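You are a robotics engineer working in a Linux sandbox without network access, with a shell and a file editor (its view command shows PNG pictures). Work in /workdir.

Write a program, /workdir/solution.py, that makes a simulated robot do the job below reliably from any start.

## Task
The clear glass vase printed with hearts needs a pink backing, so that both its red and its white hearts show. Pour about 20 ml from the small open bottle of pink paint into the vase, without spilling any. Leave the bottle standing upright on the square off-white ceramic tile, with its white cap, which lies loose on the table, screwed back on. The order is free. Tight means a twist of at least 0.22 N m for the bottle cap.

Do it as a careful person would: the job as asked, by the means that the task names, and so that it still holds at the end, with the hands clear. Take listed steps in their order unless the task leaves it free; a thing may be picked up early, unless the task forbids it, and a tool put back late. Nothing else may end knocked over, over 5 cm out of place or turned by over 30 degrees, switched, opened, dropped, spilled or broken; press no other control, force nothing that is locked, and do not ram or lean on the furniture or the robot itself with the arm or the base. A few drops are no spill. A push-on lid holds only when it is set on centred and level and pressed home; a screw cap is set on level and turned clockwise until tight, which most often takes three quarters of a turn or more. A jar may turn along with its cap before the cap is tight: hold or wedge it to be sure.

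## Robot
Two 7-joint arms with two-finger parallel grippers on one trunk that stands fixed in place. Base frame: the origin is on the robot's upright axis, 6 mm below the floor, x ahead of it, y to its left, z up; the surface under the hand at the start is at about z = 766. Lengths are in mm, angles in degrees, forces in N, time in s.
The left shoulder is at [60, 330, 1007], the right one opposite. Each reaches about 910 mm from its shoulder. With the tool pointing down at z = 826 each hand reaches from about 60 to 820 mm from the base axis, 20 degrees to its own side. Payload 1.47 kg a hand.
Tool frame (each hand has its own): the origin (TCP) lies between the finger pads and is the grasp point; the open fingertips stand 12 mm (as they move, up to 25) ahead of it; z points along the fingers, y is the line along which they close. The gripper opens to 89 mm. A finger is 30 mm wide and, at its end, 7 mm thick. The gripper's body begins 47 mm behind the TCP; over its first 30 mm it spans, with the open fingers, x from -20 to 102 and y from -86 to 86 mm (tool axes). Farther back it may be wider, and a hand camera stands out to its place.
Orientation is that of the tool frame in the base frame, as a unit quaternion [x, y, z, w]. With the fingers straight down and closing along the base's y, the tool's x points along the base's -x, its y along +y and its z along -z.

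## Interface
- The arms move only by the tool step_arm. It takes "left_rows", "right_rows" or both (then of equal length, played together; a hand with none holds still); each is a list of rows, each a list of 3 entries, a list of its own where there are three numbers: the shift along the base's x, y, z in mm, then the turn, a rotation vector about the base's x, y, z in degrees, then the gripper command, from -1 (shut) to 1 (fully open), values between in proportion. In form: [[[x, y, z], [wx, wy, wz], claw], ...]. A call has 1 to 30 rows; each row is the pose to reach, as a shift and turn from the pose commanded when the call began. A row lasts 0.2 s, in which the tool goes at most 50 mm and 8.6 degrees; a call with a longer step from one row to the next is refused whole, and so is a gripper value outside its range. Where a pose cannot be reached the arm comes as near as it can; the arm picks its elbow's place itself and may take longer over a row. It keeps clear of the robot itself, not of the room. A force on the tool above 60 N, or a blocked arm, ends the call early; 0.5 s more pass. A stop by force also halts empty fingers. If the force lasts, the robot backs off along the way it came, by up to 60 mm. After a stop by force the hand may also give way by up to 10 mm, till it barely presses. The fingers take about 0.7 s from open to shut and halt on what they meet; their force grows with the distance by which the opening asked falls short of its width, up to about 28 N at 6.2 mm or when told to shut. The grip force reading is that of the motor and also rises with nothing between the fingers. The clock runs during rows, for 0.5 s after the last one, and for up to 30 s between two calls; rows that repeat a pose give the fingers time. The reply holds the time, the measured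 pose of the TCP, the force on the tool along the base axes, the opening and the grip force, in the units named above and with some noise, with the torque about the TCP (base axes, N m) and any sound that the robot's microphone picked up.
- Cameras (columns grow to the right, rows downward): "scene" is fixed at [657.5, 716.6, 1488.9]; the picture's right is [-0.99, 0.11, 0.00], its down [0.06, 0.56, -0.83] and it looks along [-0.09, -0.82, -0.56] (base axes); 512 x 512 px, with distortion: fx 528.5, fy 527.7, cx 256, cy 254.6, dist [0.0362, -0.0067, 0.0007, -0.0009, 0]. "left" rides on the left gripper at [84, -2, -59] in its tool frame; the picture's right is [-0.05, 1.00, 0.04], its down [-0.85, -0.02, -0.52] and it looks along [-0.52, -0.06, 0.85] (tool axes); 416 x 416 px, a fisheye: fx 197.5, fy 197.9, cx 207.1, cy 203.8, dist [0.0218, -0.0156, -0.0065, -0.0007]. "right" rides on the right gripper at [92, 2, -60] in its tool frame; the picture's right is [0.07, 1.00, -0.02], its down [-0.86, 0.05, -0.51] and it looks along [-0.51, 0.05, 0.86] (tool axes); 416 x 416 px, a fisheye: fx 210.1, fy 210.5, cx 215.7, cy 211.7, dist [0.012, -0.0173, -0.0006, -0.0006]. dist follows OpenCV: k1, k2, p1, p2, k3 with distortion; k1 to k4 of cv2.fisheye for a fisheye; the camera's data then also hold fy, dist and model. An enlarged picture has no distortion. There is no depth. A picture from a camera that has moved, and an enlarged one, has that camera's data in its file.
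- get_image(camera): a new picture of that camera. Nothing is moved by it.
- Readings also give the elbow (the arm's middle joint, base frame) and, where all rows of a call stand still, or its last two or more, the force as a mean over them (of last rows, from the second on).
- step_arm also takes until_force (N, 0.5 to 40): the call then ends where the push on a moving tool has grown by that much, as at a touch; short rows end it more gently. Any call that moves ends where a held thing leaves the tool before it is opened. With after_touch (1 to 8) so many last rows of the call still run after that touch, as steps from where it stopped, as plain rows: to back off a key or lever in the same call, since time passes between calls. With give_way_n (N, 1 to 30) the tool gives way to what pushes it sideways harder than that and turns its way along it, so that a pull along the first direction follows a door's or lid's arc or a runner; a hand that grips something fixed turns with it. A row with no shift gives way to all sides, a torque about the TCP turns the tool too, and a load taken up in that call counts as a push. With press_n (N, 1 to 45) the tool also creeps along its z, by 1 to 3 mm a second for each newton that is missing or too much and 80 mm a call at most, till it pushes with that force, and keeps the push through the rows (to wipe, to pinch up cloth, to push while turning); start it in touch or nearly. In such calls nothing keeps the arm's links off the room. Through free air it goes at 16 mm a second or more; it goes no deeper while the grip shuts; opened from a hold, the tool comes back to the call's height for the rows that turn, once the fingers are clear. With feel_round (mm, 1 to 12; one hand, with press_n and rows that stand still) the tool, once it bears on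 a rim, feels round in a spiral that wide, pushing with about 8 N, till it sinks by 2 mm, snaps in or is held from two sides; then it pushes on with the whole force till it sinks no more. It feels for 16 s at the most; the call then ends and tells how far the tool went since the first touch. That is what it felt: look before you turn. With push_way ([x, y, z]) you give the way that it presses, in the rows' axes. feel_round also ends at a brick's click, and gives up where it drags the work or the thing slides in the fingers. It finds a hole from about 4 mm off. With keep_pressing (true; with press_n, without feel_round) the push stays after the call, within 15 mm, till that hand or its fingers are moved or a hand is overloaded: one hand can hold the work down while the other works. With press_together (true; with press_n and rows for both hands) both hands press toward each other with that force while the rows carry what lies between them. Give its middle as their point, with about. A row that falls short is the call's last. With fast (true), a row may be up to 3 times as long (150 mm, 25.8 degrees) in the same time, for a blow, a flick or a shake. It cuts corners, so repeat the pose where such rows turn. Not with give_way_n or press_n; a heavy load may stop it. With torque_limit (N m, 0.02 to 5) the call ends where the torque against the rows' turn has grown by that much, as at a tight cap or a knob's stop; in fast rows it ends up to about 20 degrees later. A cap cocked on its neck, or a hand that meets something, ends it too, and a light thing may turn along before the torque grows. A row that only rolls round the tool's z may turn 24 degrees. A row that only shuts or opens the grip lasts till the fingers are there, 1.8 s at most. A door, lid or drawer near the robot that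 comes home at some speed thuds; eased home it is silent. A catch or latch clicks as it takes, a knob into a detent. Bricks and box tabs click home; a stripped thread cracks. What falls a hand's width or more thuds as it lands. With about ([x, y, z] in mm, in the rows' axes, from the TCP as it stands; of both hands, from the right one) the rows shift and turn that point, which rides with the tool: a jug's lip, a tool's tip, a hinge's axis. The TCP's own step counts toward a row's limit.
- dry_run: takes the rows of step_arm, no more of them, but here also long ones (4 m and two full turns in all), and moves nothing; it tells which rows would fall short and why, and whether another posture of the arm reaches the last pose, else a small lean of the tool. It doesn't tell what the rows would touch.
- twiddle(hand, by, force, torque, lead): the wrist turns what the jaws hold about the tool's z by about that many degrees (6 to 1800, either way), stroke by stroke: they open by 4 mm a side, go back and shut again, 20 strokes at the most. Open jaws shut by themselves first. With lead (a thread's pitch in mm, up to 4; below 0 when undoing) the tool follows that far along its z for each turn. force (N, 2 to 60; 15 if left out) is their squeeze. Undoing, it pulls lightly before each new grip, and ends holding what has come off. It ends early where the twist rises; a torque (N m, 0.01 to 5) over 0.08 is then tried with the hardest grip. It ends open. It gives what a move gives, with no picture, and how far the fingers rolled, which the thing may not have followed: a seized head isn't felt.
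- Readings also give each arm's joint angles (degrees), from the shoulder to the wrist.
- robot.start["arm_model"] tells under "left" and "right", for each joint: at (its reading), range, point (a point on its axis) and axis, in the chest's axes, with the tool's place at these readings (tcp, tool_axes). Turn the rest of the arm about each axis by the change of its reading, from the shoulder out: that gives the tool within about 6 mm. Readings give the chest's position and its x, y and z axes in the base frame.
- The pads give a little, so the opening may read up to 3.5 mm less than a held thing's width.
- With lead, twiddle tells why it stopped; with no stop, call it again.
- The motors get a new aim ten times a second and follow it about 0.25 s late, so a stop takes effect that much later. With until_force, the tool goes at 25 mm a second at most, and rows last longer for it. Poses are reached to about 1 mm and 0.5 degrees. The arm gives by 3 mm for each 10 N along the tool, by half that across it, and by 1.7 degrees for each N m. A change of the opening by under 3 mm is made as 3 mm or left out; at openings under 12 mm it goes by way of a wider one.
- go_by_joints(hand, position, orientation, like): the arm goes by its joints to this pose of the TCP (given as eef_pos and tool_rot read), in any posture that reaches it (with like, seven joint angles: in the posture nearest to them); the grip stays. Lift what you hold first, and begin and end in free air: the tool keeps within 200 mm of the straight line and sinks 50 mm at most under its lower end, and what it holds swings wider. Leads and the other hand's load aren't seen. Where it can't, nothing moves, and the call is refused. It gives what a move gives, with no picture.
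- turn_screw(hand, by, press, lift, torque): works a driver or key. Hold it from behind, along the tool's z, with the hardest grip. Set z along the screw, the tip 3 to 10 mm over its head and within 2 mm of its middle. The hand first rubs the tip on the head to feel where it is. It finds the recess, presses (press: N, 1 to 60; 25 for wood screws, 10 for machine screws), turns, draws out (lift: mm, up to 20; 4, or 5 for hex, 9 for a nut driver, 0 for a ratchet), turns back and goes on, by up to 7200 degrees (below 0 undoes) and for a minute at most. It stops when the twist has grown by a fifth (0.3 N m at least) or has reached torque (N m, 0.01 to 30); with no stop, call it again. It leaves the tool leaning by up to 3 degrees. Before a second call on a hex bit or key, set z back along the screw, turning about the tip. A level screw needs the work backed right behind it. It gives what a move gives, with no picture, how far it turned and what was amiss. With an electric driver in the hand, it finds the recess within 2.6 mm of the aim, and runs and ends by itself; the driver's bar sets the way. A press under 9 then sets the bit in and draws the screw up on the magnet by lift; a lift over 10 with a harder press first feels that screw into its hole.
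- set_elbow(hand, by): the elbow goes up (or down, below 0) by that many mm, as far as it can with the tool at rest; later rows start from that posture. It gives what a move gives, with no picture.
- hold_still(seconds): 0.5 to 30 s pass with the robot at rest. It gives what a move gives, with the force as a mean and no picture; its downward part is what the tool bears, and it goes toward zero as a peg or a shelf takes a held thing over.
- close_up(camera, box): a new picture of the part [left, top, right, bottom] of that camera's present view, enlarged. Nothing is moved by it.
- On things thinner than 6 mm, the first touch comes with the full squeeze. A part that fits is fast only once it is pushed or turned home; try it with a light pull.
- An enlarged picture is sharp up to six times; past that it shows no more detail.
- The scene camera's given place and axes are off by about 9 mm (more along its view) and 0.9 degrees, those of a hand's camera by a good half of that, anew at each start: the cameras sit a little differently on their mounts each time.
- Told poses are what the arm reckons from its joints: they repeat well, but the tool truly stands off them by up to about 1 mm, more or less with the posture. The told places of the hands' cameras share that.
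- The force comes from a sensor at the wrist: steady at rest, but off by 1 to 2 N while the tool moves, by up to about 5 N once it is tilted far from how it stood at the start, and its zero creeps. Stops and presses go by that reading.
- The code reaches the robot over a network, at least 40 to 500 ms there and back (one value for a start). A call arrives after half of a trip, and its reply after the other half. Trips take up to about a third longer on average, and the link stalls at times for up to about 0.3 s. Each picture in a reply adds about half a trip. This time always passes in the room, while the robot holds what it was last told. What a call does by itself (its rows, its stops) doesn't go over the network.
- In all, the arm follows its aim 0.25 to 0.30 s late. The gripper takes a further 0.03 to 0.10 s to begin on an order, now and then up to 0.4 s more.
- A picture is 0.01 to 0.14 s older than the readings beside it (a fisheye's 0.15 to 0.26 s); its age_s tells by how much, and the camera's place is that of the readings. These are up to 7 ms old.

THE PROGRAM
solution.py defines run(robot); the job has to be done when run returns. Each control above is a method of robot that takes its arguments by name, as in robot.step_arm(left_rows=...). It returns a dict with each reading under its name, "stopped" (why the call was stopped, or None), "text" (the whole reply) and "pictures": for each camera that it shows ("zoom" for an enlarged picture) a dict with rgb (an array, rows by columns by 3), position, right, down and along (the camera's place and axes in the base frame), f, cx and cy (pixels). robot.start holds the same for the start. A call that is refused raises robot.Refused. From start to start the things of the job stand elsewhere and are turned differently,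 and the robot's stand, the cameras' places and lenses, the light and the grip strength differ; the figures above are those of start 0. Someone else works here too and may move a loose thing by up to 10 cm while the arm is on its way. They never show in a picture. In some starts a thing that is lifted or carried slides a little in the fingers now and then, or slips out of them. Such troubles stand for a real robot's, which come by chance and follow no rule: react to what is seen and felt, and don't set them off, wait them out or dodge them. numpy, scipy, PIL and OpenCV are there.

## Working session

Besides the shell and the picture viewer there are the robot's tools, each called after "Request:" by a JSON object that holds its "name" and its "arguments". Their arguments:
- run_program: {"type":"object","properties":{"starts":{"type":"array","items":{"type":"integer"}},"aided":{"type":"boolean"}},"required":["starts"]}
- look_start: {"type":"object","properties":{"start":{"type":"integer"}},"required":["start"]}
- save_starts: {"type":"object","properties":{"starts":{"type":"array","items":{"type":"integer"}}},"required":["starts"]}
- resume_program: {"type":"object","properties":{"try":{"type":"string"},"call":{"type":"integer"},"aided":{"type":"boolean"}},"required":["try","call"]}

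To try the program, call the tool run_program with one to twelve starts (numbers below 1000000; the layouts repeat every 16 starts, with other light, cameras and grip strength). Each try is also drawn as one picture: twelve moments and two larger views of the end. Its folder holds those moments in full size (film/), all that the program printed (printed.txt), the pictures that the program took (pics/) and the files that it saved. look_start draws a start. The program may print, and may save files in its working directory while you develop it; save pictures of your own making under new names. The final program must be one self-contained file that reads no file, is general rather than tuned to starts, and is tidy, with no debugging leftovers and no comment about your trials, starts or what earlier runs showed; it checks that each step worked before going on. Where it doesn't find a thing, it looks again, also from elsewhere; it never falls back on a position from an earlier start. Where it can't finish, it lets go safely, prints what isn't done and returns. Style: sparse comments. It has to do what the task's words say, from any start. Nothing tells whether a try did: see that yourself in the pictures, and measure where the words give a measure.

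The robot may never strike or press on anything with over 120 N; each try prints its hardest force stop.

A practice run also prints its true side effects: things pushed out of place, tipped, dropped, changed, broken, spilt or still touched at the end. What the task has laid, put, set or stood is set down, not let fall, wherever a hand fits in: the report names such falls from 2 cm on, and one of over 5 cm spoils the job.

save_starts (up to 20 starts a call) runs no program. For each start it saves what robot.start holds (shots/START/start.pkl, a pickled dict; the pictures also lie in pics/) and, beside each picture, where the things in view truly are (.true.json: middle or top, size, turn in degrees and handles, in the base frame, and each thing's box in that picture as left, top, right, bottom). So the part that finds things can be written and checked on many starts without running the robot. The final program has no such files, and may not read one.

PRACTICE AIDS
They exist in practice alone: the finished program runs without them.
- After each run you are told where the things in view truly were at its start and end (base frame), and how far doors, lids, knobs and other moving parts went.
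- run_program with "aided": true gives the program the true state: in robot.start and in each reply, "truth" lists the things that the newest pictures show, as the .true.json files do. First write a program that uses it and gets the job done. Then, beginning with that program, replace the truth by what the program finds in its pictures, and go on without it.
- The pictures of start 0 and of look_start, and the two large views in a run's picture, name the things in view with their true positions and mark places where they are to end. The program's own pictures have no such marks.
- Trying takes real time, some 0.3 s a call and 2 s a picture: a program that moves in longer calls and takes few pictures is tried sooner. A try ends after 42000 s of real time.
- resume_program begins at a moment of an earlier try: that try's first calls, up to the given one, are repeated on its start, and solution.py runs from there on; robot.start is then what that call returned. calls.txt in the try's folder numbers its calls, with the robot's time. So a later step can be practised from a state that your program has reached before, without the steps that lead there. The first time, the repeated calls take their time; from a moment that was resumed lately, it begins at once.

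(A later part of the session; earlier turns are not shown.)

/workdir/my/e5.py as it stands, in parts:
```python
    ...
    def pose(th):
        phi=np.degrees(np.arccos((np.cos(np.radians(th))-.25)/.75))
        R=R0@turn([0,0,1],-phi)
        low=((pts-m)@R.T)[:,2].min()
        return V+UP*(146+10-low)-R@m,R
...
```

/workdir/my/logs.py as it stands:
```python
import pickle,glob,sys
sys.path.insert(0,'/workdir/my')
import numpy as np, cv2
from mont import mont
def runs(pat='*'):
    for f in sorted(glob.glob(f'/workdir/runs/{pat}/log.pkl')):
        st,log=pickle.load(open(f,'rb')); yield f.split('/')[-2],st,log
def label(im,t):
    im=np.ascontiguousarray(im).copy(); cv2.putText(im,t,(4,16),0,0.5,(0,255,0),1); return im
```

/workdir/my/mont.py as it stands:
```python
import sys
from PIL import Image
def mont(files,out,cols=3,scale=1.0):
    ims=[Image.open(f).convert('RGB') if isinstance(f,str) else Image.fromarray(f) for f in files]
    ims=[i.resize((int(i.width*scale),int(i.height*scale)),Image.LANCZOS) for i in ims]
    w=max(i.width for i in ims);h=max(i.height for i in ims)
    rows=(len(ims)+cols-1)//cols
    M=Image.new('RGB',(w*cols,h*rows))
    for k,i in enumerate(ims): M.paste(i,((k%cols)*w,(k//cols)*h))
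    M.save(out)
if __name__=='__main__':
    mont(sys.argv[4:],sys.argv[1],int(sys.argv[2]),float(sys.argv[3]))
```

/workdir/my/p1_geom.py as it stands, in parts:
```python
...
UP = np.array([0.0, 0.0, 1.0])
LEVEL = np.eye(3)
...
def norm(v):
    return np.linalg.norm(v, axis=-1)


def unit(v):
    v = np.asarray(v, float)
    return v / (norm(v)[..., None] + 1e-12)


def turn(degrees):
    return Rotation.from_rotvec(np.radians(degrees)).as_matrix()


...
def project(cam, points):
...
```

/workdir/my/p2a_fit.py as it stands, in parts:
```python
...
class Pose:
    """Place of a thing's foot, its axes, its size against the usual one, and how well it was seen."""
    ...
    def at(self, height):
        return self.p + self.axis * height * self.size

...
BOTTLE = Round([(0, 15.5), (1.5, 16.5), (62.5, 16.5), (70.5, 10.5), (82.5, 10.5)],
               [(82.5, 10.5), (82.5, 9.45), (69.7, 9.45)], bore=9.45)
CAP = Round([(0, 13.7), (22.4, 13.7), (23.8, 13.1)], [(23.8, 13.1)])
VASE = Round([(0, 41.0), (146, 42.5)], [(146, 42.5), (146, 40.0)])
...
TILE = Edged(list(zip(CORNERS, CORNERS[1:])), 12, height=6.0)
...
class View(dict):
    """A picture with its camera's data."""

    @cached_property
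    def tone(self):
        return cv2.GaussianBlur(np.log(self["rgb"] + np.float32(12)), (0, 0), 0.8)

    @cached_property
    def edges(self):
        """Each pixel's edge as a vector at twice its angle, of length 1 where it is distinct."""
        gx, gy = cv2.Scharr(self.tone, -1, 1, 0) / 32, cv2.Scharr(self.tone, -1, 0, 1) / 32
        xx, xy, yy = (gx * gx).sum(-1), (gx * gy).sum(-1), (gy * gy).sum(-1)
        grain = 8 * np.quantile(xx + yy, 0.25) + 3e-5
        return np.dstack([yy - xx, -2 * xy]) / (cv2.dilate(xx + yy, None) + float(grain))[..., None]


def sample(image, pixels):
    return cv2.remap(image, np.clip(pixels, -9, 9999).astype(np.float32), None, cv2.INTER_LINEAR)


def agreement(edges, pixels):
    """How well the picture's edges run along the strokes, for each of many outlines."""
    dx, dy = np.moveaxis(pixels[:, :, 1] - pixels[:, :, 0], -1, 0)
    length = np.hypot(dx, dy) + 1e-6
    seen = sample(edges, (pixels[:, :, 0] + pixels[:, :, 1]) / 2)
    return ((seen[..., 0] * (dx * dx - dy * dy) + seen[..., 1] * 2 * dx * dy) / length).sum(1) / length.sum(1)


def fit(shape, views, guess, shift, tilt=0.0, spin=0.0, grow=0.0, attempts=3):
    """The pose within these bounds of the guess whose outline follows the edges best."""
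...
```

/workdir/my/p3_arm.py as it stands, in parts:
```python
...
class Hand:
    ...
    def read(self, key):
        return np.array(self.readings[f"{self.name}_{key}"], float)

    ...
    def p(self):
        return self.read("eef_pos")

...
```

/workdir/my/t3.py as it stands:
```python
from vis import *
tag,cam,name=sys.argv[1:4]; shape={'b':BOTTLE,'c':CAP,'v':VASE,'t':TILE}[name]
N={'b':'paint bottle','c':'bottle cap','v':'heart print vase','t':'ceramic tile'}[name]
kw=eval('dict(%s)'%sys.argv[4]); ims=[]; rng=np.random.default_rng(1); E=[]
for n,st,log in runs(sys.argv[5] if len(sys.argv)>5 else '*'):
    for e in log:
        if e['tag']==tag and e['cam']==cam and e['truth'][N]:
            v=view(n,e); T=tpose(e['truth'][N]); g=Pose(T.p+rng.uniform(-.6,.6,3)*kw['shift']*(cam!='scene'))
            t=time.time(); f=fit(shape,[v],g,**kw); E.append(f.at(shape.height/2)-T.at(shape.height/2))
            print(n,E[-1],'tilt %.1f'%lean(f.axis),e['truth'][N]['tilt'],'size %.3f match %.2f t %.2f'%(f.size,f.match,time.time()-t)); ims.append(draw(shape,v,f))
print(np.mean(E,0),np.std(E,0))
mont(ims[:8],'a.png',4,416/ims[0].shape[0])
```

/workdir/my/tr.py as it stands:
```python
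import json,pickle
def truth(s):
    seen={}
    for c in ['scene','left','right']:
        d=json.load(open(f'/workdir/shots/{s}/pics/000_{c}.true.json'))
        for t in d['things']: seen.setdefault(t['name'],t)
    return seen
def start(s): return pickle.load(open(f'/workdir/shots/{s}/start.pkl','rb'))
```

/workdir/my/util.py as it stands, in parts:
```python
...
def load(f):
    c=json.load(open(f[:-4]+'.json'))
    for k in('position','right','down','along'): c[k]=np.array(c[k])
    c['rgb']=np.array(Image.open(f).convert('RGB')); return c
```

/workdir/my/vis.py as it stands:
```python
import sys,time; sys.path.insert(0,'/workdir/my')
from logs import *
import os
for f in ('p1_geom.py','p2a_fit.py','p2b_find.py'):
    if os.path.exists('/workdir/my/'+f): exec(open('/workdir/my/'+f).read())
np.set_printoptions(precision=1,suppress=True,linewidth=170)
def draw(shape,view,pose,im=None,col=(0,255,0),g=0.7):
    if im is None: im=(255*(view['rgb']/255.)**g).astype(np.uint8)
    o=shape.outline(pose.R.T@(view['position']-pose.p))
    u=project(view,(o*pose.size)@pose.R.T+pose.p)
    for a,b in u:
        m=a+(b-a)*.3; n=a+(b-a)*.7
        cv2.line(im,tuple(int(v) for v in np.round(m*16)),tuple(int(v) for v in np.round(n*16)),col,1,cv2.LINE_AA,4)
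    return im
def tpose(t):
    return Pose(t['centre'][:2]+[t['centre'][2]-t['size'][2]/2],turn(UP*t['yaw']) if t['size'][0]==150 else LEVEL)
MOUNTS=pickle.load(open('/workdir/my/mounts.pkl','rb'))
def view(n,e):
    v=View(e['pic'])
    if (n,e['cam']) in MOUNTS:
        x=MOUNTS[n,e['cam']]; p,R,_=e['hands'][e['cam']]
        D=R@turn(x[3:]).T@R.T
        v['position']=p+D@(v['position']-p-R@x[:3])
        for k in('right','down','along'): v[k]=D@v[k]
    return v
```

```bash
cd /workdir/my && (python t3.py c_high_z right c 'shift=[30,30,3]' | tail -8; python t3.py c_mid right c 'shift=[10,10,5]'| tail -8; python t3.py c_held right c 'shift=[10,10,10],tilt=12'| tail -15;  python t3.py l_held left b 'shift=[10,10,12],tilt=12' |tail -15;  python t3.py mouth right b 'shift=[10,10,12],tilt=12' |tail -8;  python t3.py hand_side left b 'shift=[10,10,12],tilt=12' |tail -8); python t3.py survey_vase right v 'shift=[30,30,0]'; cp a.png b.png;  python t3.py hover_vase left v 'shift=[30,30,0]'; python mont.py a.png 1 1 a.png b.png
```

```text
010_start100 [1.4 1.6 0.5] tilt 0.0 0 size 1.000 match 0.49 t 1.41
011_start101 [2.3 0.8 0.5] tilt 0.0 0 size 1.000 match 0.53 t 0.99
011_start102 [ 0.1 -1.7  1.3] tilt 0.0 0 size 1.000 match 0.52 t 0.87
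011_start96 [1.3 2.2 1.1] tilt 0.0 0 size 1.000 match 0.53 t 0.57
011_start97 [0.3 0.9 2. ] tilt 0.0 0 size 1.000 match 0.56 t 0.55
011_start98 [ 1.5 -0.1  1.4] tilt 0.0 0 size 1.000 match 0.54 t 0.98
011_start99 [1.9 1.3 1.3] tilt 0.0 0 size 1.000 match 0.54 t 0.59
[1.3 0.7 1.2] [0.7 1.2 0.5]
010_start100 [-0.4 -0.2 -0.1] tilt 0.0 0 size 1.000 match 0.40 t 0.54
011_start101 [0.7 0.7 0.2] tilt 0.0 0 size 1.000 match 0.52 t 0.51
011_start102 [-0.9 -0.8  0.2] tilt 0.0 0 size 1.000 match 0.51 t 0.42
011_start96 [-0.5 -0.   0.3] tilt 0.0 0 size 1.000 match 0.49 t 0.40
011_start97 [-0.3 -0.7 -0. ] tilt 0.0 0 size 1.000 match 0.53 t 0.62
011_start98 [ 0.2 -1.2 -0.1] tilt 0.0 0 size 1.000 match 0.52 t 0.46
011_start99 [ 0.1  0.1 -0.2] tilt 0.0 0 size 1.000 match 0.51 t 0.46
[-0.2 -0.3  0. ] [0.5 0.6 0.2]
010_start100 [-1.  -0.9 -0.6] tilt 1.4 0 size 1.000 match 0.41 t 0.51
010_start100 [-1.  -1.1  0. ] tilt 1.3 0 size 1.000 match 0.38 t 0.74
011_start101 [-0.8 -0.1 -0.3] tilt 1.8 0 size 1.000 match 0.48 t 0.67
011_start101 [-0.7 -0.6 -0.8] tilt 2.1 0 size 1.000 match 0.43 t 0.44
011_start102 [-1.3 -1.5  0.3] tilt 0.3 0 size 1.000 match 0.46 t 0.49
011_start102 [-0.7 -0.7 -0.2] tilt 0.6 0 size 1.000 match 0.42 t 0.50
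011_start96 [-0.6 -0.3  0.2] tilt 0.9 0 size 1.000 match 0.41 t 0.55
011_start96 [-0.1 -1.5  0.6] tilt 1.2 0 size 1.000 match 0.40 t 0.44
011_start97 [-0.3  0.1 -0.3] tilt 0.5 0 size 1.000 match 0.43 t 0.48
011_start97 [-0.2  0.1 -0.3] tilt 1.0 0 size 1.000 match 0.42 t 0.45
011_start98 [-0.4 -0.5 -0.6] tilt 0.6 0 size 1.000 match 0.46 t 0.43
011_start98 [-0.6 -1.2 -0.5] tilt 1.6 0 size 1.000 match 0.47 t 0.45
011_start99 [-2.1 -1.5 -2. ] tilt 2.0 0 size 1.000 match 0.43 t 0.42
011_start99 [ 0.3 -0.7  0.5] tilt 1.1 0 size 1.000 match 0.43 t 0.45
[-0.7 -0.8 -0.3] [0.6 0.5 0.6]
010_start100 [-0.2  1.4  0.2] tilt 1.6 0 size 1.000 match 0.34 t 0.68
010_start100 [0.1 0.8 0.5] tilt 1.3 0 size 1.000 match 0.33 t 0.68
011_start101 [-1.6  0.5  1. ] tilt 0.3 0 size 1.000 match 0.36 t 0.67
011_start101 [-1.3 -0.2  0.8] tilt 0.5 0 size 1.000 match 0.36 t 0.64
011_start102 [ 0.5  0.6 -0.2] tilt 1.0 0 size 1.000 match 0.34 t 0.67
011_start102 [ 1.1  0.5 -0.5] tilt 1.0 0 size 1.000 match 0.34 t 0.63
011_start96 [-0.4  0.7  0.7] tilt 0.1 0 size 1.000 match 0.33 t 0.77
011_start96 [-0.2  0.3  0.4] tilt 0.4 0 size 1.000 match 0.33 t 0.81
011_start97 [-1.1  0.8 -0.1] tilt 0.9 0 size 1.000 match 0.32 t 0.97
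011_start97 [-1.7  0.8  0.2] tilt 1.1 0 size 1.000 match 0.31 t 0.79
011_start98 [0.1 0.9 0.2] tilt 2.1 1 size 1.000 match 0.33 t 0.74
011_start98 [-0.4  0.6 -0.6] tilt 2.0 1 size 1.000 match 0.33 t 0.88
011_start99 [-0.9  0.2  0.2] tilt 1.7 1 size 1.000 match 0.35 t 0.74
011_start99 [-0.5  0.6  0.3] tilt 1.3 1 size 1.000 match 0.35 t 0.92
[-0.5  0.6  0.2] [0.8 0.4 0.4]
010_start100 [1.4 0.6 2. ] tilt 0.8 0 size 1.000 match 0.32 t 0.72
011_start101 [2.2 0.4 1.5] tilt 1.1 0 size 1.000 match 0.31 t 0.85
011_start102 [ 1.  -0.8  1.4] tilt 0.7 0 size 1.000 match 0.31 t 0.71
011_start96 [1.5 0.3 1.8] tilt 1.1 0 size 1.000 match 0.28 t 0.70
011_start97 [0.6 0.6 1.8] tilt 0.5 0 size 1.000 match 0.27 t 0.78
011_start98 [ 1.  -0.7  1.1] tilt 1.2 1 size 1.000 match 0.30 t 0.76
011_start99 [1.2 0.6 1.5] tilt 1.0 1 size 1.000 match 0.30 t 0.70
[1.2 0.1 1.6] [0.5 0.6 0.3]
010_start100 [ 1.  -0.9  0.2] tilt 1.8 1 size 1.000 match 0.31 t 0.64
011_start101 [-0.9  0.   2.5] tilt 0.6 0 size 1.000 match 0.29 t 0.60
011_start102 [0.6 0.6 0.5] tilt 0.3 0 size 1.000 match 0.28 t 0.74
011_start96 [-0.7  0.5  2.4] tilt 0.5 0 size 1.000 match 0.28 t 0.74
011_start97 [-1.5 -0.3  1. ] tilt 0.9 1 size 1.000 match 0.28 t 0.71
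011_start98 [-1.  -0.7  1.2] tilt 3.1 2 size 1.000 match 0.32 t 0.95
011_start99 [ 0.1 -0.3  1.1] tilt 1.1 1 size 1.000 match 0.30 t 0.72
[-0.3 -0.1  1.3] [0.9 0.5 0.8]
010_start100 [2.  1.3 0. ] tilt 0.0 0 size 1.000 match 0.33 t 0.60
010_start105 [0.4 0.3 0. ] tilt 0.0 0 size 1.000 match 0.37 t 0.66
011_start101 [ 5.2 -0.3  0. ] tilt 0.0 0 size 1.000 match 0.36 t 0.73
011_start102 [-0.1 -3.4  0. ] tilt 0.0 0 size 1.000 match 0.35 t 0.69
011_start103 [-0.5  0.9  0. ] tilt 0.0 0 size 1.000 match 0.35 t 0.74
011_start104 [-2.3  0.8  0. ] tilt 0.0 0 size 1.000 match 0.39 t 0.71
011_start96 [0.3 0.3 0. ] tilt 0.0 0 size 1.000 match 0.36 t 0.78
011_start97 [-1.7 -0.5  0. ] tilt 0.0 0 size 1.000 match 0.41 t 0.68
011_start98 [-0.5 -1.3  0. ] tilt 0.0 0 size 1.000 match 0.39 t 0.69
011_start99 [0.4 0.7 0. ] tilt 0.0 0 size 1.000 match 0.38 t 0.69
[ 0.3 -0.1  0. ] [2.  1.3 0. ]
010_start100 [-0.  -0.5  0. ] tilt 0.0 0 size 1.000 match 0.34 t 0.58
011_start101 [ 0.8 -6.1  0. ] tilt 0.0 0 size 1.000 match 0.33 t 0.60
011_start102 [ 1.5 -0.8  0. ] tilt 0.0 0 size 1.000 match 0.35 t 0.61
011_start96 [ 2.1 -5.6  0. ] tilt 0.0 0 size 1.000 match 0.30 t 0.58
011_start97 [-0.1 -0.7  0. ] tilt 0.0 0 size 1.000 match 0.32 t 0.70
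011_start98 [-1.   2.3  0. ] tilt 0.0 0 size 1.000 match 0.38 t 0.58
011_start99 [-0.3  0.7  0. ] tilt 0.0 0 size 1.000 match 0.33 t 0.61
[ 0.4 -1.5  0. ] [1.  2.9 0. ]
```

View /workdir/my/a.png

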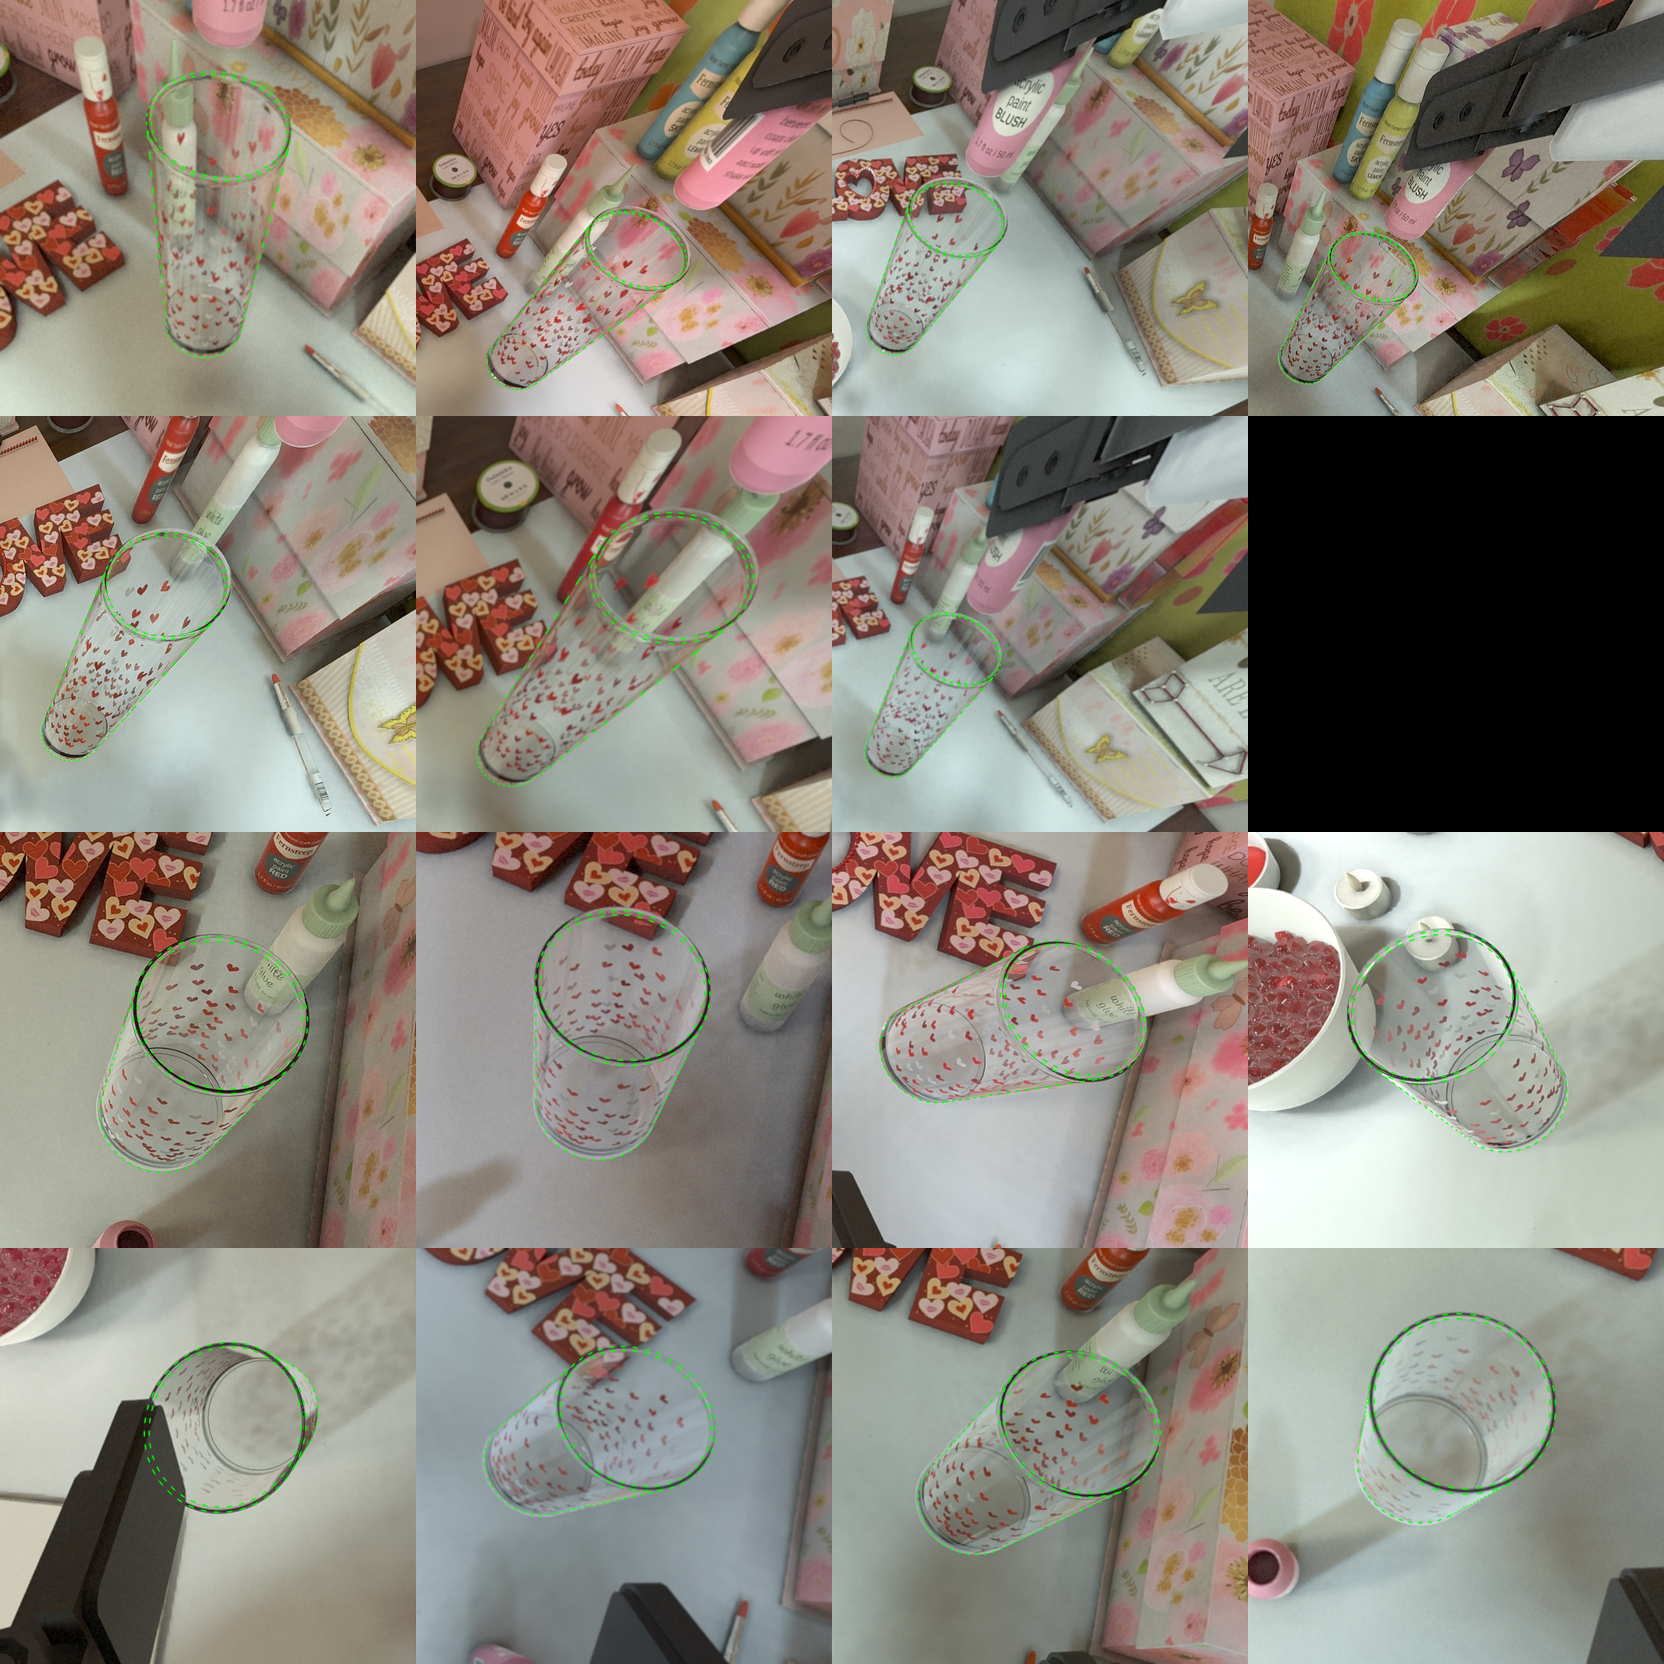

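```bash
cd /workdir/my && cat >> vis.py <<'EOF'
import tr
NAMES={'b':'paint bottle','c':'bottle cap','v':'heart print vase','t':'ceramic tile'}
def wides():
    "name, view, truth"
    import json
    for s in range(36):
        st=tr.start(s); T={}
        for c in('scene','left','right'):
            for t in json.load(open(f'/workdir/shots/{s}/pics/000_{c}.true.json'))['things']:
                if t['name'] in NAMES.values() and t['centre'][0]<940: T[t['name']]=t
        yield 's%d'%s,View(st['pictures']['scene']),T
    for n,st,log in runs():
        for e in log:
            if e['cam']!='scene' and e['pic'].get('model') and e['tag'] in('survey','b_high','c_high','tile_high'): yield n[4:]+e['tag']+e['cam'][0],view(n,e),{k:v for k,v in e['truth'].items() if v}
EOF
cat > t6.py <<'EOF'
from vis import *
np.set_printoptions(precision=2)
for n,v,T in wides():
    if 'high' in n and 'b_high' not in n: continue
    t=v.tone; ch=t[...,[0,2]]-t[...,[1]]; L=t[...,1]
    m=(L>np.quantile(L,.7))&(v['rgb'].max(-1)<250); w=np.median(ch[m],0); l0=np.median(L[m])
    out=[]
    for k,hs in(('b',[8,45,60,65,70]),('c',[10,15,20]),('t',[6])):
        if NAMES[k] not in T: continue
        P=tpose(T[NAMES[k]]); sh={'b':BOTTLE,'c':CAP,'t':TILE}[k]
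        if k!='t': P=fit(sh,[v],P,[40,40,0] if n[1].isdigit() else [5,5,0],attempts=1)
        u=project(v,np.array([P.at(h) for h in hs]))[None]
        out.append(np.r_[np.median(sample(ch,u)[0]-w,0),np.median(sample(L,u))-l0,P.match])
    print(n,w,*out)
EOF
python t6.py
```

```text
s0 [-0.13  0.04] [ 0.58  0.08 -0.58  0.22] [ 0.05 -0.02  0.05  0.  ]
s1 [-0.05 -0.04] [ 0.47  0.1  -0.31  0.27] [ 0.04 -0.08  0.04  0.44] [ 0.01 -0.05  0.16  0.  ]
s2 [-0.06 -0.1 ] [ 0.54  0.15 -0.63  0.31] [ 0.04 -0.07 -0.09  0.44] [-0.   -0.02  0.05  0.  ]
s3 [-0.04 -0.1 ] [ 0.53  0.17 -0.54  0.28] [ 0.   -0.03  0.24  0.  ]
s4 [ 0.   -0.11] [ 0.63  0.06 -0.94  0.3 ] [ 0.09 -0.14 -0.32  0.42] [ 0.03 -0.02  0.06  0.  ]
s5 [-0.11 -0.09] [ 0.69  0.12 -0.99  0.28] [ 0.06 -0.09 -0.15  0.4 ] [ 0.03 -0.07 -0.    0.  ]
s6 [-0.05 -0.02] [ 0.57  0.18 -0.63  0.32] [ 0.06 -0.07  0.01  0.42] [ 0.02 -0.06  0.02  0.  ]
s7 [ 0.08 -0.06] [ 0.54  0.16 -0.48  0.32] [-0.   -0.    0.23  0.  ]
s8 [-0.19 -0.02] [ 0.62  0.17 -0.76  0.26] [ 0.06 -0.06 -0.05  0.4 ] [ 0.04 -0.04 -0.04  0.  ]
s9 [-0.1  -0.07] [ 0.62  0.19 -0.88  0.29] [ 0.05 -0.08  0.01  0.38] [ 0.03 -0.04  0.05  0.  ]
s10 [ 0.03 -0.03] [ 0.57 -0.   -1.5   0.32] [ 0.04 -0.07  0.    0.42] [ 0.   -0.02  0.04  0.  ]
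s11 [-0.11 -0.13] [ 0.52  0.16 -0.46  0.32] [ 0.04 -0.03  0.14  0.  ]
s12 [-0.03 -0.11] [ 0.47  0.16 -0.39  0.27] [ 0.05 -0.09 -0.27  0.4 ] [-0.01 -0.03 -0.02  0.  ]
s13 [ 0.28 -0.27] [ 0.68  0.14 -0.93  0.27] [ 0.03 -0.03  0.07  0.  ]
s14 [ 0.01 -0.04] [ 0.58  0.1  -0.79  0.29] [-0.   -0.02  0.05  0.  ]
s15 [ 0.04 -0.1 ] [ 0.49  0.21 -0.41  0.25] [ 0.04 -0.06 -0.05  0.  ]
s16 [ 0.01 -0.  ] [ 0.53  0.04 -0.62  0.23] [ 0.03 -0.03  0.09  0.  ]
s17 [-0.03 -0.03] [ 0.55  0.2  -0.71  0.32] [ 0.05 -0.06 -0.09  0.43] [0.03 0.03 0.45 0.  ]
s18 [ 0.01 -0.13] [ 0.57  0.16 -0.61  0.24] [ 0.03 -0.06 -0.02  0.  ]
s19 [-0.09 -0.09] [ 0.62  0.07 -0.91  0.26] [-0.   -0.03  0.03  0.  ]
s20 [-0.1  -0.12] [ 0.61  0.13 -0.93  0.3 ] [ 0.08 -0.08 -0.18  0.42] [ 0.05 -0.03  0.06  0.  ]
s21 [-0.06 -0.05] [ 0.55  0.11 -0.92  0.3 ] [ 0.01 -0.06  0.05  0.  ]
s22 [-0.08 -0.02] [ 0.55  0.12 -0.39  0.28] [ 0.02 -0.04  0.15  0.  ]
s23 [ 0.02 -0.11] [ 0.62  0.18 -0.66  0.34] [-0.02  0.03  0.3   0.  ]
s24 [-0.   -0.11] [ 0.57  0.15 -0.65  0.28] [ 0.01 -0.03  0.16  0.  ]
s25 [-0.05 -0.04] [ 0.59  0.19 -1.02  0.32] [ 0.02 -0.03  0.05  0.4 ] [ 0.01 -0.01  0.16  0.  ]
s26 [ 0.04 -0.09] [ 0.5   0.21 -0.33  0.31] [ 0.04 -0.05  0.05  0.43] [-0.    0.    0.19  0.  ]
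s27 [-0.03 -0.11] [ 0.62  0.16 -0.66  0.28] [ 0.03 -0.04  0.05  0.  ]
s28 [0.03 0.01] [ 0.58  0.08 -0.99  0.31] [ 0.01 -0.07  0.03  0.  ]
s29 [-0.01 -0.11] [ 0.52  0.17 -0.64  0.29] [ 0.04 -0.04 -0.12  0.43] [-0.   -0.01  0.06  0.  ]
s30 [-0.16 -0.06] [ 0.55  0.18 -0.61  0.27] [ 0.02 -0.03  0.02  0.  ]
s31 [0.01 0.06] [ 0.53  0.06 -0.76  0.29] [ 0.04 -0.07 -0.13  0.  ]
s32 [-0.11 -0.05] [ 0.57  0.08 -0.71  0.25] [ 0.04 -0.09 -0.25  0.35] [ 0.04 -0.05 -0.02  0.  ]
s33 [ 0.03 -0.09] [ 0.42  0.14 -0.28  0.29] [ 0.04 -0.05 -0.11  0.45] [-0.01 -0.01  0.17  0.  ]
s34 [ 0.01 -0.05] [ 0.58  0.16 -0.65  0.28] [ 0.02 -0.06  0.02  0.4 ] [-0.01 -0.02  0.14  0.  ]
s35 [-0.06 -0.11] [ 0.55  0.18 -0.69  0.27] [ 0.06 -0.07 -0.19  0.42] [ 0.02 -0.02  0.05  0.  ]
start100surveyl [-0.06 -0.03] [ 0.55  0.06 -0.96  0.22] [ 0.18 -0.25 -2.18  0.05] [ 0.03 -0.06 -0.14  0.  ]
start100surveyr [ 0.01 -0.07] [ 0.35  0.05 -2.55  0.37] [ 0.09 -0.15 -0.35  0.41] [ 0.05 -0.03  0.02  0.  ]
start100b_highr [ 0.03 -0.09] [ 0.3   0.02 -2.16  0.38] [-0.03  0.09 -4.94  0.  ] [-0.05  0.05 -2.4   0.  ]
start105surveyl [-0.13 -0.07] [ 0.73  0.12 -2.33  0.34] [ 0.13 -0.09 -2.26 -0.  ] [ 0.03 -0.04 -0.09  0.  ]
start105surveyr [-0.01 -0.05] [ 0.59  0.09 -1.33  0.32] [ 0.06 -0.11 -0.24  0.38] [ 0.03 -0.03  0.09  0.  ]
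start101surveyl [ 0.04 -0.13] [ 0.59  0.03 -1.11  0.28] [ 0.04 -0.14 -0.57  0.4 ] [-0.03 -0.05 -0.24  0.  ]
start101surveyr [-0.05 -0.04] [ 0.64  0.03 -1.59  0.34] [ 0.13 -0.14 -0.43  0.03] [-0.01 -0.04 -0.11  0.  ]
start101b_highr [-0.08 -0.04] [ 0.37 -0.09 -2.24  0.43] [ 0.07 -0.05 -0.21  0.  ] [ 0.11 -0.09 -1.68  0.  ]
start102surveyl [-0.04  0.04] [ 0.58  0.14 -1.04  0.27] [ 0.1  -0.19 -0.57  0.41] [ 0.   -0.01 -1.44  0.  ]
start102surveyr [-0.03  0.02] [ 0.72  0.17 -2.39  0.34] [ 0.1  -0.16 -0.36  0.44] [ 0.02 -0.06  0.05  0.  ]
start102b_highr [-0.04  0.03] [ 0.35 -0.09 -2.31  0.44] [ 0.09 -0.07 -0.31  0.  ] [ 0.11 -0.09 -0.32  0.  ]
start103surveyl [ 0.03 -0.03] [ 0.53  0.05 -1.    0.23] [ 0.1  -0.17 -0.57  0.35] [ 0.02 -0.05  0.01  0.  ]
start103surveyr [-0.   -0.09] [ 0.54  0.09 -1.14  0.32] [ 0.13 -0.09 -0.38  0.04] [ 0.04  0.04 -1.96  0.  ]
start103b_highr [ 0.   -0.09] [ 0.31  0.01 -2.22  0.4 ] [ 0.08 -0.1  -0.24 -0.01] [ 0.03 -0.03  0.24  0.  ]
start104surveyl [0.07 0.05] [ 0.54  0.14 -1.11  0.27] [ 0.13 -0.15 -0.94  0.39] [ 0.03  0.01 -1.36  0.  ]
start104surveyr [-0.03  0.01] [ 0.62  0.13 -1.83  0.36] [ 0.14 -0.16 -0.75  0.41] [ 0.03 -0.06  0.02  0.  ]
start104b_highr [-0.04 -0.  ] [ 0.3  -0.   -2.17  0.44] [ 0.04  0.   -5.    0.02] [ 0.08 -0.06 -1.65  0.  ]
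start96surveyl [-0.04 -0.03] [ 0.5   0.08 -1.03  0.22] [ 0.11 -0.21 -0.62  0.35] [ 0.04 -0.06 -0.14  0.  ]
start96surveyr [-0.12 -0.08] [ 0.63  0.08 -1.87  0.33] [ 0.08 -0.08 -0.41  0.08] [ 0.04 -0.05 -0.03  0.  ]
start96b_highr [-0.11 -0.09] [ 0.4   0.05 -2.25  0.4 ] [ 0.06 -0.05 -0.19  0.08] [ 0.04 -0.03  0.13  0.  ]
start97surveyl [0.   0.02] [ 0.49  0.16 -0.48  0.29] [ 0.1  -0.17 -0.47  0.38] [ 0.11 -0.12 -2.43  0.  ]
start97surveyr [-0.04 -0.02] [ 0.56  0.11 -2.29  0.36] [ 0.12 -0.08 -0.39  0.11] [ 0.01 -0.04  0.04  0.  ]
start97b_highr [-0.04 -0.02] [ 0.36 -0.04 -2.13  0.41] [ 0.04  0.02 -5.14  0.  ] [ 0.14 -0.12 -0.26  0.  ]
start98surveyl [ 0.04 -0.03] [ 0.63  0.16 -1.17  0.19] [ 0.14 -0.18 -0.84  0.38] [-0.01 -0.07 -0.22  0.  ]
start98surveyr [ 0.05 -0.13] [ 0.14 -0.12 -0.4   0.01] [ 0.15 -0.12 -0.37  0.01] [-0.01 -0.03  0.04  0.  ]
start98b_highr [ 0.05 -0.13] [ 0.38  0.05 -2.22  0.38] [ 0.14 -0.14 -0.41  0.32] [-0.03 -0.    0.09  0.  ]
start99surveyl [-0.07  0.03] [ 0.46  0.11 -0.65  0.23] [ 0.1  -0.16 -0.59  0.42] [ 0.02 -0.06 -0.06  0.  ]
start99surveyr [-0.06 -0.08] [ 0.48  0.09 -2.14  0.32] [ 0.1  -0.17 -0.52  0.41] [ 0.09 -0.05 -1.74  0.  ]
start99b_highr [-0.07 -0.09] [ 0.33 -0.03 -2.2   0.42] [ 0.08 -0.05 -0.23  0.05] [ 0.03 -0.06  0.03  0.  ]
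```

```bash
cd /workdir/my && python - <<'EOF'
s=open('p2a_fit.py').read()
s=s.replace('''

def sample(image''','''
    @cached_property
    def colour(self):
        """Logarithms of red to green, blue to green and brightness, against the white of the work top."""
        colour = np.dstack([self.tone[..., [0, 2]] - self.tone[..., [1]], self.tone[..., 1]])
        if "white" not in self:
            light = colour[self["rgb"].max(-1) < 250]
            self["white"] = np.median(light[light[:, 2] >= np.quantile(light[:, 2], 0.7)], 0)
        return np.moveaxis(colour - self["white"], -1, 0)


def sample(image''')
open('p2a_fit.py','w').write(s)
EOF
cat > p2b_find.py <<'EOF'


def pink(view):
    red, blue, _ = view.colour
    return (red > 0.28) & (red < 1.0) & (blue > -0.12)


def white(view):
    red, blue, light = view.colour
    return (abs(red - 0.08) < 0.2) & (abs(blue + 0.12) < 0.25) & (light > -1.6)


def hearts(view):
    spots = cv2.morphologyEx(view.colour[0], cv2.MORPH_TOPHAT, np.ones((int(view["f"] / 80) + 5,) * 2)) > 0.12
    return cv2.dilate(spots.astype(np.uint8), None, iterations=int(view["f"] / 250) + 2) > 0


def coloured(mask, pixels):
    """The share of each outline's inside that has the colour."""
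    rim = pixels[:, :, 0]
    middle = (rim.min(1, keepdims=True) + rim.max(1, keepdims=True)) / 2
    return sample(mask, middle + (rim - middle) * np.resize([0.85, 0.65, 0.4], (rim.shape[1], 1))).mean(1)


def sweep(shape, colour, view, middle, reach, turns=(LEVEL,)):
    """Likely poses on the table round the middle, the best first."""
    step, block = (4, 16) if len(turns) == 1 else (7, 16)
    edges = cv2.GaussianBlur(view.edges, (0, 0), step / 3.3)
    mask = colour(view).astype(np.float32)
    offsets = (np.mgrid[:block, :block, :1].reshape(3, -1).T - [block // 2, block // 2, 0]) * step
    n = int(np.ceil(2 * reach / block / step))
    found = []
    for corner in np.ndindex(n, n):
        centre = middle + np.r_[np.array(corner) - (n - 1) / 2, 0] * block * step
        if unit(centre - view["position"]) @ view["along"] < 0.3:
            continue
        for R in turns:
            outline = shape.outline(R.T @ (view["position"] - centre)) @ R.T
            pixels = project(view, outline[::len(outline) // 70 + 1] + (centre + offsets)[:, None, None])
            match = agreement(edges, pixels) * np.clip(coloured(mask, pixels) * 2, 0.2, 1)
            found.append(Pose(centre + offsets[match.argmax()], R, match=match.max()))
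    found.sort(key=lambda pose: -pose.match)
    return [a for i, a in enumerate(found[:60]) if all(norm(a.p - b.p) > shape.extent / 2 for b in found[:i])]
EOF
cat > t7.py <<'EOF'
from vis import *
K={'b':(BOTTLE,pink),'c':(CAP,white),'v':(VASE,hearts),'t':(TILE,white)}
for n,v,T in wides():
    out=[]
    for k in sys.argv[1]:
        if 'high' in n and n[-6:-5]!='_' : pass
        if 'high' in n and not ((k in'bv' and 'b_high' in n) or (k=='c' and 'c_high' in n) or (k=='t' and 'tile_high' in n)): continue
        t=time.time(); c=sweep(*K[k],v,np.array([680,-60,763.]),350,turn(UP*np.arange(0,90,6.)[:,None]) if k=='t' else (LEVEL,))
        if NAMES[k] not in T: out.append('%s ? %s %.2f %.2f'%(k,c[0].p[:2],c[0].match,c[1].match)); continue
        P=tpose(T[NAMES[k]]); hit=[i for i,a in enumerate(c) if norm((a.p-P.p)[:2])<50]
        other=[a for i,a in enumerate(c) if i not in hit][0]
        out.append('%s rank %s %.2f / %.2f'%(k,hit[0] if hit else'NONE',c[hit[0]].match if hit else 0,other.match))
    if out: print(n,' | '.join(out),'%.1fs'%(time.time()-t),flush=True)
EOF
python t7.py bc > o1.txt & python t7.py vt > o.txt; wait; cat o1.txt o.txt
```

```text
s0 b rank 0 0.20 / 0.10 | c ? [ 504. -184.] 0.35 0.22 0.6s
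s1 b rank 0 0.26 / 0.10 | c rank 0 0.42 / 0.24 0.5s
s2 b rank 0 0.30 / 0.11 | c rank 0 0.42 / 0.21 0.7s
s3 b rank 0 0.26 / 0.13 | c ? [ 492. -152.] 0.38 0.21 0.6s
s4 b rank 0 0.29 / 0.11 | c rank 0 0.40 / 0.22 0.5s
s5 b rank 0 0.26 / 0.09 | c rank 0 0.37 / 0.22 0.5s
s6 b rank 0 0.27 / 0.03 | c rank 0 0.39 / 0.17 0.9s
s7 b rank 0 0.31 / 0.04 | c ? [ 464. -156.] 0.39 0.23 0.6s
s8 b rank 0 0.24 / 0.08 | c rank 0 0.34 / 0.22 0.5s
s9 b rank 0 0.26 / 0.14 | c rank 0 0.36 / 0.22 0.4s
s10 b rank 0 0.31 / 0.07 | c rank 0 0.35 / 0.21 0.6s
s11 b rank 0 0.27 / 0.12 | c ? [ 480. -168.] 0.37 0.29 0.5s
s12 b rank 0 0.24 / 0.12 | c rank 0 0.39 / 0.18 0.5s
s13 b rank 0 0.25 / 0.07 | c ? [ 480. -132.] 0.32 0.20 0.5s
s14 b rank 0 0.29 / 0.07 | c ? [ 468. -188.] 0.35 0.24 0.5s
s15 b rank 0 0.23 / 0.13 | c ? [ 460. -204.] 0.36 0.22 0.5s
s16 b rank 0 0.23 / 0.21 | c ? [ 488. -164.] 0.38 0.25 0.5s
s17 b rank 0 0.29 / 0.05 | c rank 0 0.38 / 0.19 0.9s
s18 b rank 0 0.22 / 0.12 | c ? [ 452. -228.] 0.40 0.24 1.5s
s19 b rank 0 0.24 / 0.12 | c ? [ 504. -160.] 0.35 0.25 1.0s
s20 b rank 0 0.28 / 0.12 | c rank 0 0.38 / 0.20 0.7s
s21 b rank 0 0.26 / 0.06 | c ? [ 476. -248.] 0.41 0.21 0.4s
s22 b rank 0 0.28 / 0.14 | c ? [ 484. -144.] 0.43 0.20 0.4s
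s23 b rank 0 0.34 / 0.10 | c ? [ 476. -160.] 0.41 0.23 0.5s
s24 b rank 0 0.26 / 0.07 | c ? [ 504. -220.] 0.43 0.20 0.7s
s25 b rank 0 0.32 / 0.13 | c rank 0 0.39 / 0.24 0.4s
s26 b rank 0 0.25 / 0.08 | c rank 0 0.40 / 0.20 0.5s
s27 b rank 0 0.26 / 0.06 | c ? [ 468. -168.] 0.42 0.20 0.5s
s28 b rank 0 0.30 / 0.14 | c ? [ 492. -180.] 0.31 0.30 0.4s
s29 b rank 0 0.29 / 0.04 | c rank 0 0.42 / 0.20 0.4s
s30 b rank 0 0.26 / 0.14 | c ? [ 452. -172.] 0.37 0.22 0.5s
s31 b rank 0 0.25 / 0.03 | c ? [ 472. -216.] 0.35 0.27 0.4s
s32 b rank 0 0.23 / 0.11 | c rank 0 0.34 / 0.26 0.6s
s33 b rank 0 0.25 / 0.10 | c rank 0 0.41 / 0.25 0.4s
s34 b rank 0 0.27 / 0.09 | c rank 0 0.38 / 0.27 0.4s
s35 b rank 0 0.24 / 0.11 | c rank 0 0.39 / 0.22 0.4s
start100surveyl b rank 0 0.22 / 0.16 | c rank NONE 0.00 / 0.18 0.4s
start100surveyr b rank 0 0.35 / 0.13 | c rank 0 0.38 / 0.19 0.4s
start100b_highr b rank 0 0.29 / 0.11 0.4s
start100c_highr c rank 0 0.40 / 0.26 0.3s
start105surveyl b rank 0 0.31 / 0.13 | c rank 48 0.09 / 0.21 0.5s
start105surveyr b rank 0 0.31 / 0.09 | c rank 0 0.35 / 0.20 0.5s
start101surveyl b rank 0 0.26 / 0.20 | c rank 0 0.37 / 0.25 0.5s
start101surveyr b rank 0 0.32 / 0.14 | c rank NONE 0.00 / 0.23 0.5s
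start101b_highr b rank 0 0.39 / 0.12 0.6s
start101c_highr c rank 0 0.45 / 0.25 0.3s
start102surveyl b rank 0 0.22 / 0.12 | c rank 0 0.39 / 0.26 0.5s
start102surveyr b rank 0 0.32 / 0.13 | c rank 0 0.39 / 0.27 0.5s
start102b_highr b rank 0 0.41 / 0.12 0.7s
start102c_highr c rank 0 0.41 / 0.28 0.3s
start103surveyl b rank 0 0.23 / 0.18 | c rank 0 0.38 / 0.25 0.5s
start103surveyr b rank 0 0.29 / 0.13 | c rank NONE 0.00 / 0.23 0.4s
start103b_highr b rank 0 0.32 / 0.09 0.5s
start104surveyl b rank 0 0.25 / 0.18 | c rank 0 0.39 / 0.28 0.4s
start104surveyr b rank 0 0.34 / 0.14 | c rank 0 0.40 / 0.27 0.4s
start104b_highr b rank 0 0.38 / 0.17 0.4s
start96surveyl b rank 0 0.21 / 0.16 | c rank 0 0.33 / 0.20 0.5s
start96surveyr b rank 0 0.30 / 0.12 | c rank 49 0.08 / 0.21 0.5s
start96b_highr b rank 0 0.35 / 0.11 0.6s
start96c_highr c rank 1 0.37 / 0.43 0.4s
start97surveyl b rank 0 0.25 / 0.14 | c rank 0 0.36 / 0.23 0.5s
start97surveyr b rank 0 0.34 / 0.21 | c rank 32 0.12 / 0.22 0.5s
start97b_highr b rank 0 0.35 / 0.19 0.4s
start97c_highr c rank 0 0.40 / 0.19 0.2s
start98surveyl b rank 0 0.18 / 0.17 | c rank 0 0.36 / 0.27 0.4s
start98surveyr b rank NONE 0.00 / 0.14 | c rank NONE 0.00 / 0.27 0.4s
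start98b_highr b rank 0 0.35 / 0.09 0.5s
start98c_highr c rank 0 0.42 / 0.17 0.3s
start99surveyl b rank 0 0.20 / 0.10 | c rank 0 0.41 / 0.25 0.5s
start99surveyr b rank 0 0.28 / 0.11 | c rank 0 0.40 / 0.23 0.5s
start99b_highr b rank 0 0.31 / 0.11 0.5s
start99c_highr c rank 0 0.39 / 0.28 0.3s
s0 v rank 0 0.22 / 0.18 | t rank 0 0.24 / 0.22 2.5s
s1 v rank 0 0.24 / 0.12 | t rank 0 0.29 / 0.19 3.3s
s2 v rank 0 0.31 / 0.16 | t rank 0 0.30 / 0.19 2.2s
s3 v rank 0 0.26 / 0.14 | t rank 0 0.24 / 0.23 2.7s
s4 v rank 0 0.32 / 0.19 | t rank 0 0.34 / 0.18 2.2s
s5 v rank 0 0.31 / 0.15 | t rank 0 0.30 / 0.16 2.1s
s6 v rank 0 0.16 / 0.09 | t rank 0 0.25 / 0.13 2.6s
s7 v rank 0 0.33 / 0.11 | t rank 0 0.22 / 0.18 2.3s
s8 v rank 0 0.29 / 0.12 | t rank 0 0.32 / 0.13 2.2s
s9 v rank 0 0.22 / 0.13 | t rank 0 0.26 / 0.21 2.2s
s10 v rank 0 0.26 / 0.19 | t rank 0 0.27 / 0.15 2.5s
s11 v rank 0 0.21 / 0.18 | t rank 3 0.19 / 0.21 2.2s
s12 v rank 0 0.22 / 0.14 | t rank 3 0.20 / 0.23 3.8s
s13 v rank 8 0.07 / 0.16 | t rank 0 0.29 / 0.19 2.4s
s14 v rank 0 0.29 / 0.13 | t rank 0 0.32 / 0.15 2.0s
s15 v rank 0 0.27 / 0.18 | t rank 0 0.32 / 0.22 2.4s
s16 v rank 0 0.27 / 0.21 | t rank 0 0.30 / 0.20 2.6s
s17 v rank 0 0.24 / 0.09 | t rank 0 0.38 / 0.19 2.3s
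s18 v rank 0 0.27 / 0.16 | t rank 0 0.25 / 0.16 2.2s
s19 v rank 1 0.15 / 0.17 | t rank 0 0.33 / 0.18 2.2s
s20 v rank 8 0.08 / 0.20 | t rank 0 0.36 / 0.20 2.3s
s21 v rank 0 0.35 / 0.14 | t rank 0 0.27 / 0.16 2.3s
s22 v rank 0 0.36 / 0.13 | t rank 0 0.29 / 0.20 2.4s
s23 v rank 0 0.25 / 0.10 | t rank 0 0.31 / 0.17 2.2s
s24 v rank 0 0.36 / 0.12 | t rank 0 0.33 / 0.17 2.4s
s25 v rank 2 0.09 / 0.12 | t rank 0 0.27 / 0.21 2.2s
s26 v rank 0 0.32 / 0.12 | t rank 0 0.27 / 0.18 2.4s
s27 v rank 0 0.25 / 0.10 | t rank 0 0.18 / 0.14 2.4s
s28 v rank 0 0.26 / 0.18 | t rank 0 0.37 / 0.15 2.5s
s29 v rank 0 0.27 / 0.10 | t rank 0 0.31 / 0.22 2.1s
s30 v rank 1 0.15 / 0.15 | t rank 0 0.31 / 0.20 2.5s
s31 v rank 0 0.27 / 0.15 | t rank 0 0.36 / 0.17 2.1s
s32 v rank 0 0.24 / 0.14 | t rank 0 0.29 / 0.20 2.3s
s33 v rank 0 0.27 / 0.16 | t rank 0 0.29 / 0.24 2.3s
s34 v rank 0 0.25 / 0.16 | t rank 0 0.25 / 0.16 2.4s
s35 v rank 0 0.27 / 0.16 | t rank 0 0.31 / 0.22 2.0s
start100surveyl v rank 2 0.12 / 0.35 | t rank 0 0.29 / 0.23 2.3s
start100surveyr v rank 15 0.05 / 0.20 | t rank 0 0.24 / 0.18 2.6s
start100b_highr v rank 1 0.13 / 0.17 0.4s
start100tile_highr t rank 2 0.17 / 0.24 2.2s
start105surveyl v rank 2 0.12 / 0.21 | t rank 0 0.25 / 0.19 3.8s
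start105surveyr v rank 11 0.06 / 0.17 | t rank 3 0.14 / 0.20 2.5s
start101surveyl v rank 3 0.11 / 0.23 | t rank 2 0.22 / 0.24 2.3s
start101surveyr v rank 4 0.09 / 0.21 | t rank 0 0.23 / 0.20 2.3s
start101b_highr v rank 0 0.18 / 0.13 0.5s
start101tile_highr t rank 4 0.21 / 0.25 2.6s
start102surveyl v rank 8 0.07 / 0.22 | t rank NONE 0.00 / 0.23 2.3s
start102surveyr v rank 14 0.05 / 0.19 | t rank 0 0.24 / 0.24 3.2s
start102b_highr v rank 3 0.12 / 0.15 0.6s
start102tile_highr t rank 5 0.19 / 0.25 2.1s
start103surveyl v rank 7 0.07 / 0.23 | t rank 3 0.18 / 0.24 2.1s
start103surveyr v rank 11 0.06 / 0.27 | t rank NONE 0.00 / 0.23 2.2s
start103b_highr v rank 6 0.08 / 0.12 0.6s
start104surveyl v rank 15 0.03 / 0.28 | t rank 3 0.18 / 0.20 1.9s
start104surveyr v rank NONE 0.00 / 0.32 | t rank 2 0.22 / 0.27 2.6s
start104b_highr v rank 0 0.16 / 0.13 0.6s
start96surveyl v rank 4 0.11 / 0.23 | t rank 0 0.23 / 0.20 2.8s
start96surveyr v rank 11 0.05 / 0.20 | t rank 1 0.22 / 0.22 2.6s
start96b_highr v rank 0 0.19 / 0.15 0.6s
start96tile_highr t rank 3 0.20 / 0.28 2.8s
start97surveyl v rank 1 0.14 / 0.23 | t rank NONE 0.00 / 0.24 2.5s
start97surveyr v rank 9 0.08 / 0.29 | t rank 1 0.28 / 0.31 2.4s
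start97b_highr v rank 12 0.05 / 0.16 0.5s
start97tile_highr t rank 5 0.19 / 0.24 2.2s
start98surveyl v rank 7 0.09 / 0.28 | t rank 6 0.21 / 0.28 2.2s
start98surveyr v rank 3 0.08 / 0.24 | t rank 0 0.22 / 0.18 2.2s
start98b_highr v rank 0 0.27 / 0.15 0.5s
start98tile_highr t rank 2 0.19 / 0.22 2.2s
start99surveyl v rank 9 0.06 / 0.25 | t rank 4 0.19 / 0.25 2.2s
start99surveyr v rank 6 0.08 / 0.25 | t rank 1 0.23 / 0.24 2.1s
start99b_highr v rank 7 0.10 / 0.13 0.5s
start99tile_highr t rank 1 0.26 / 0.27 2.8s
```

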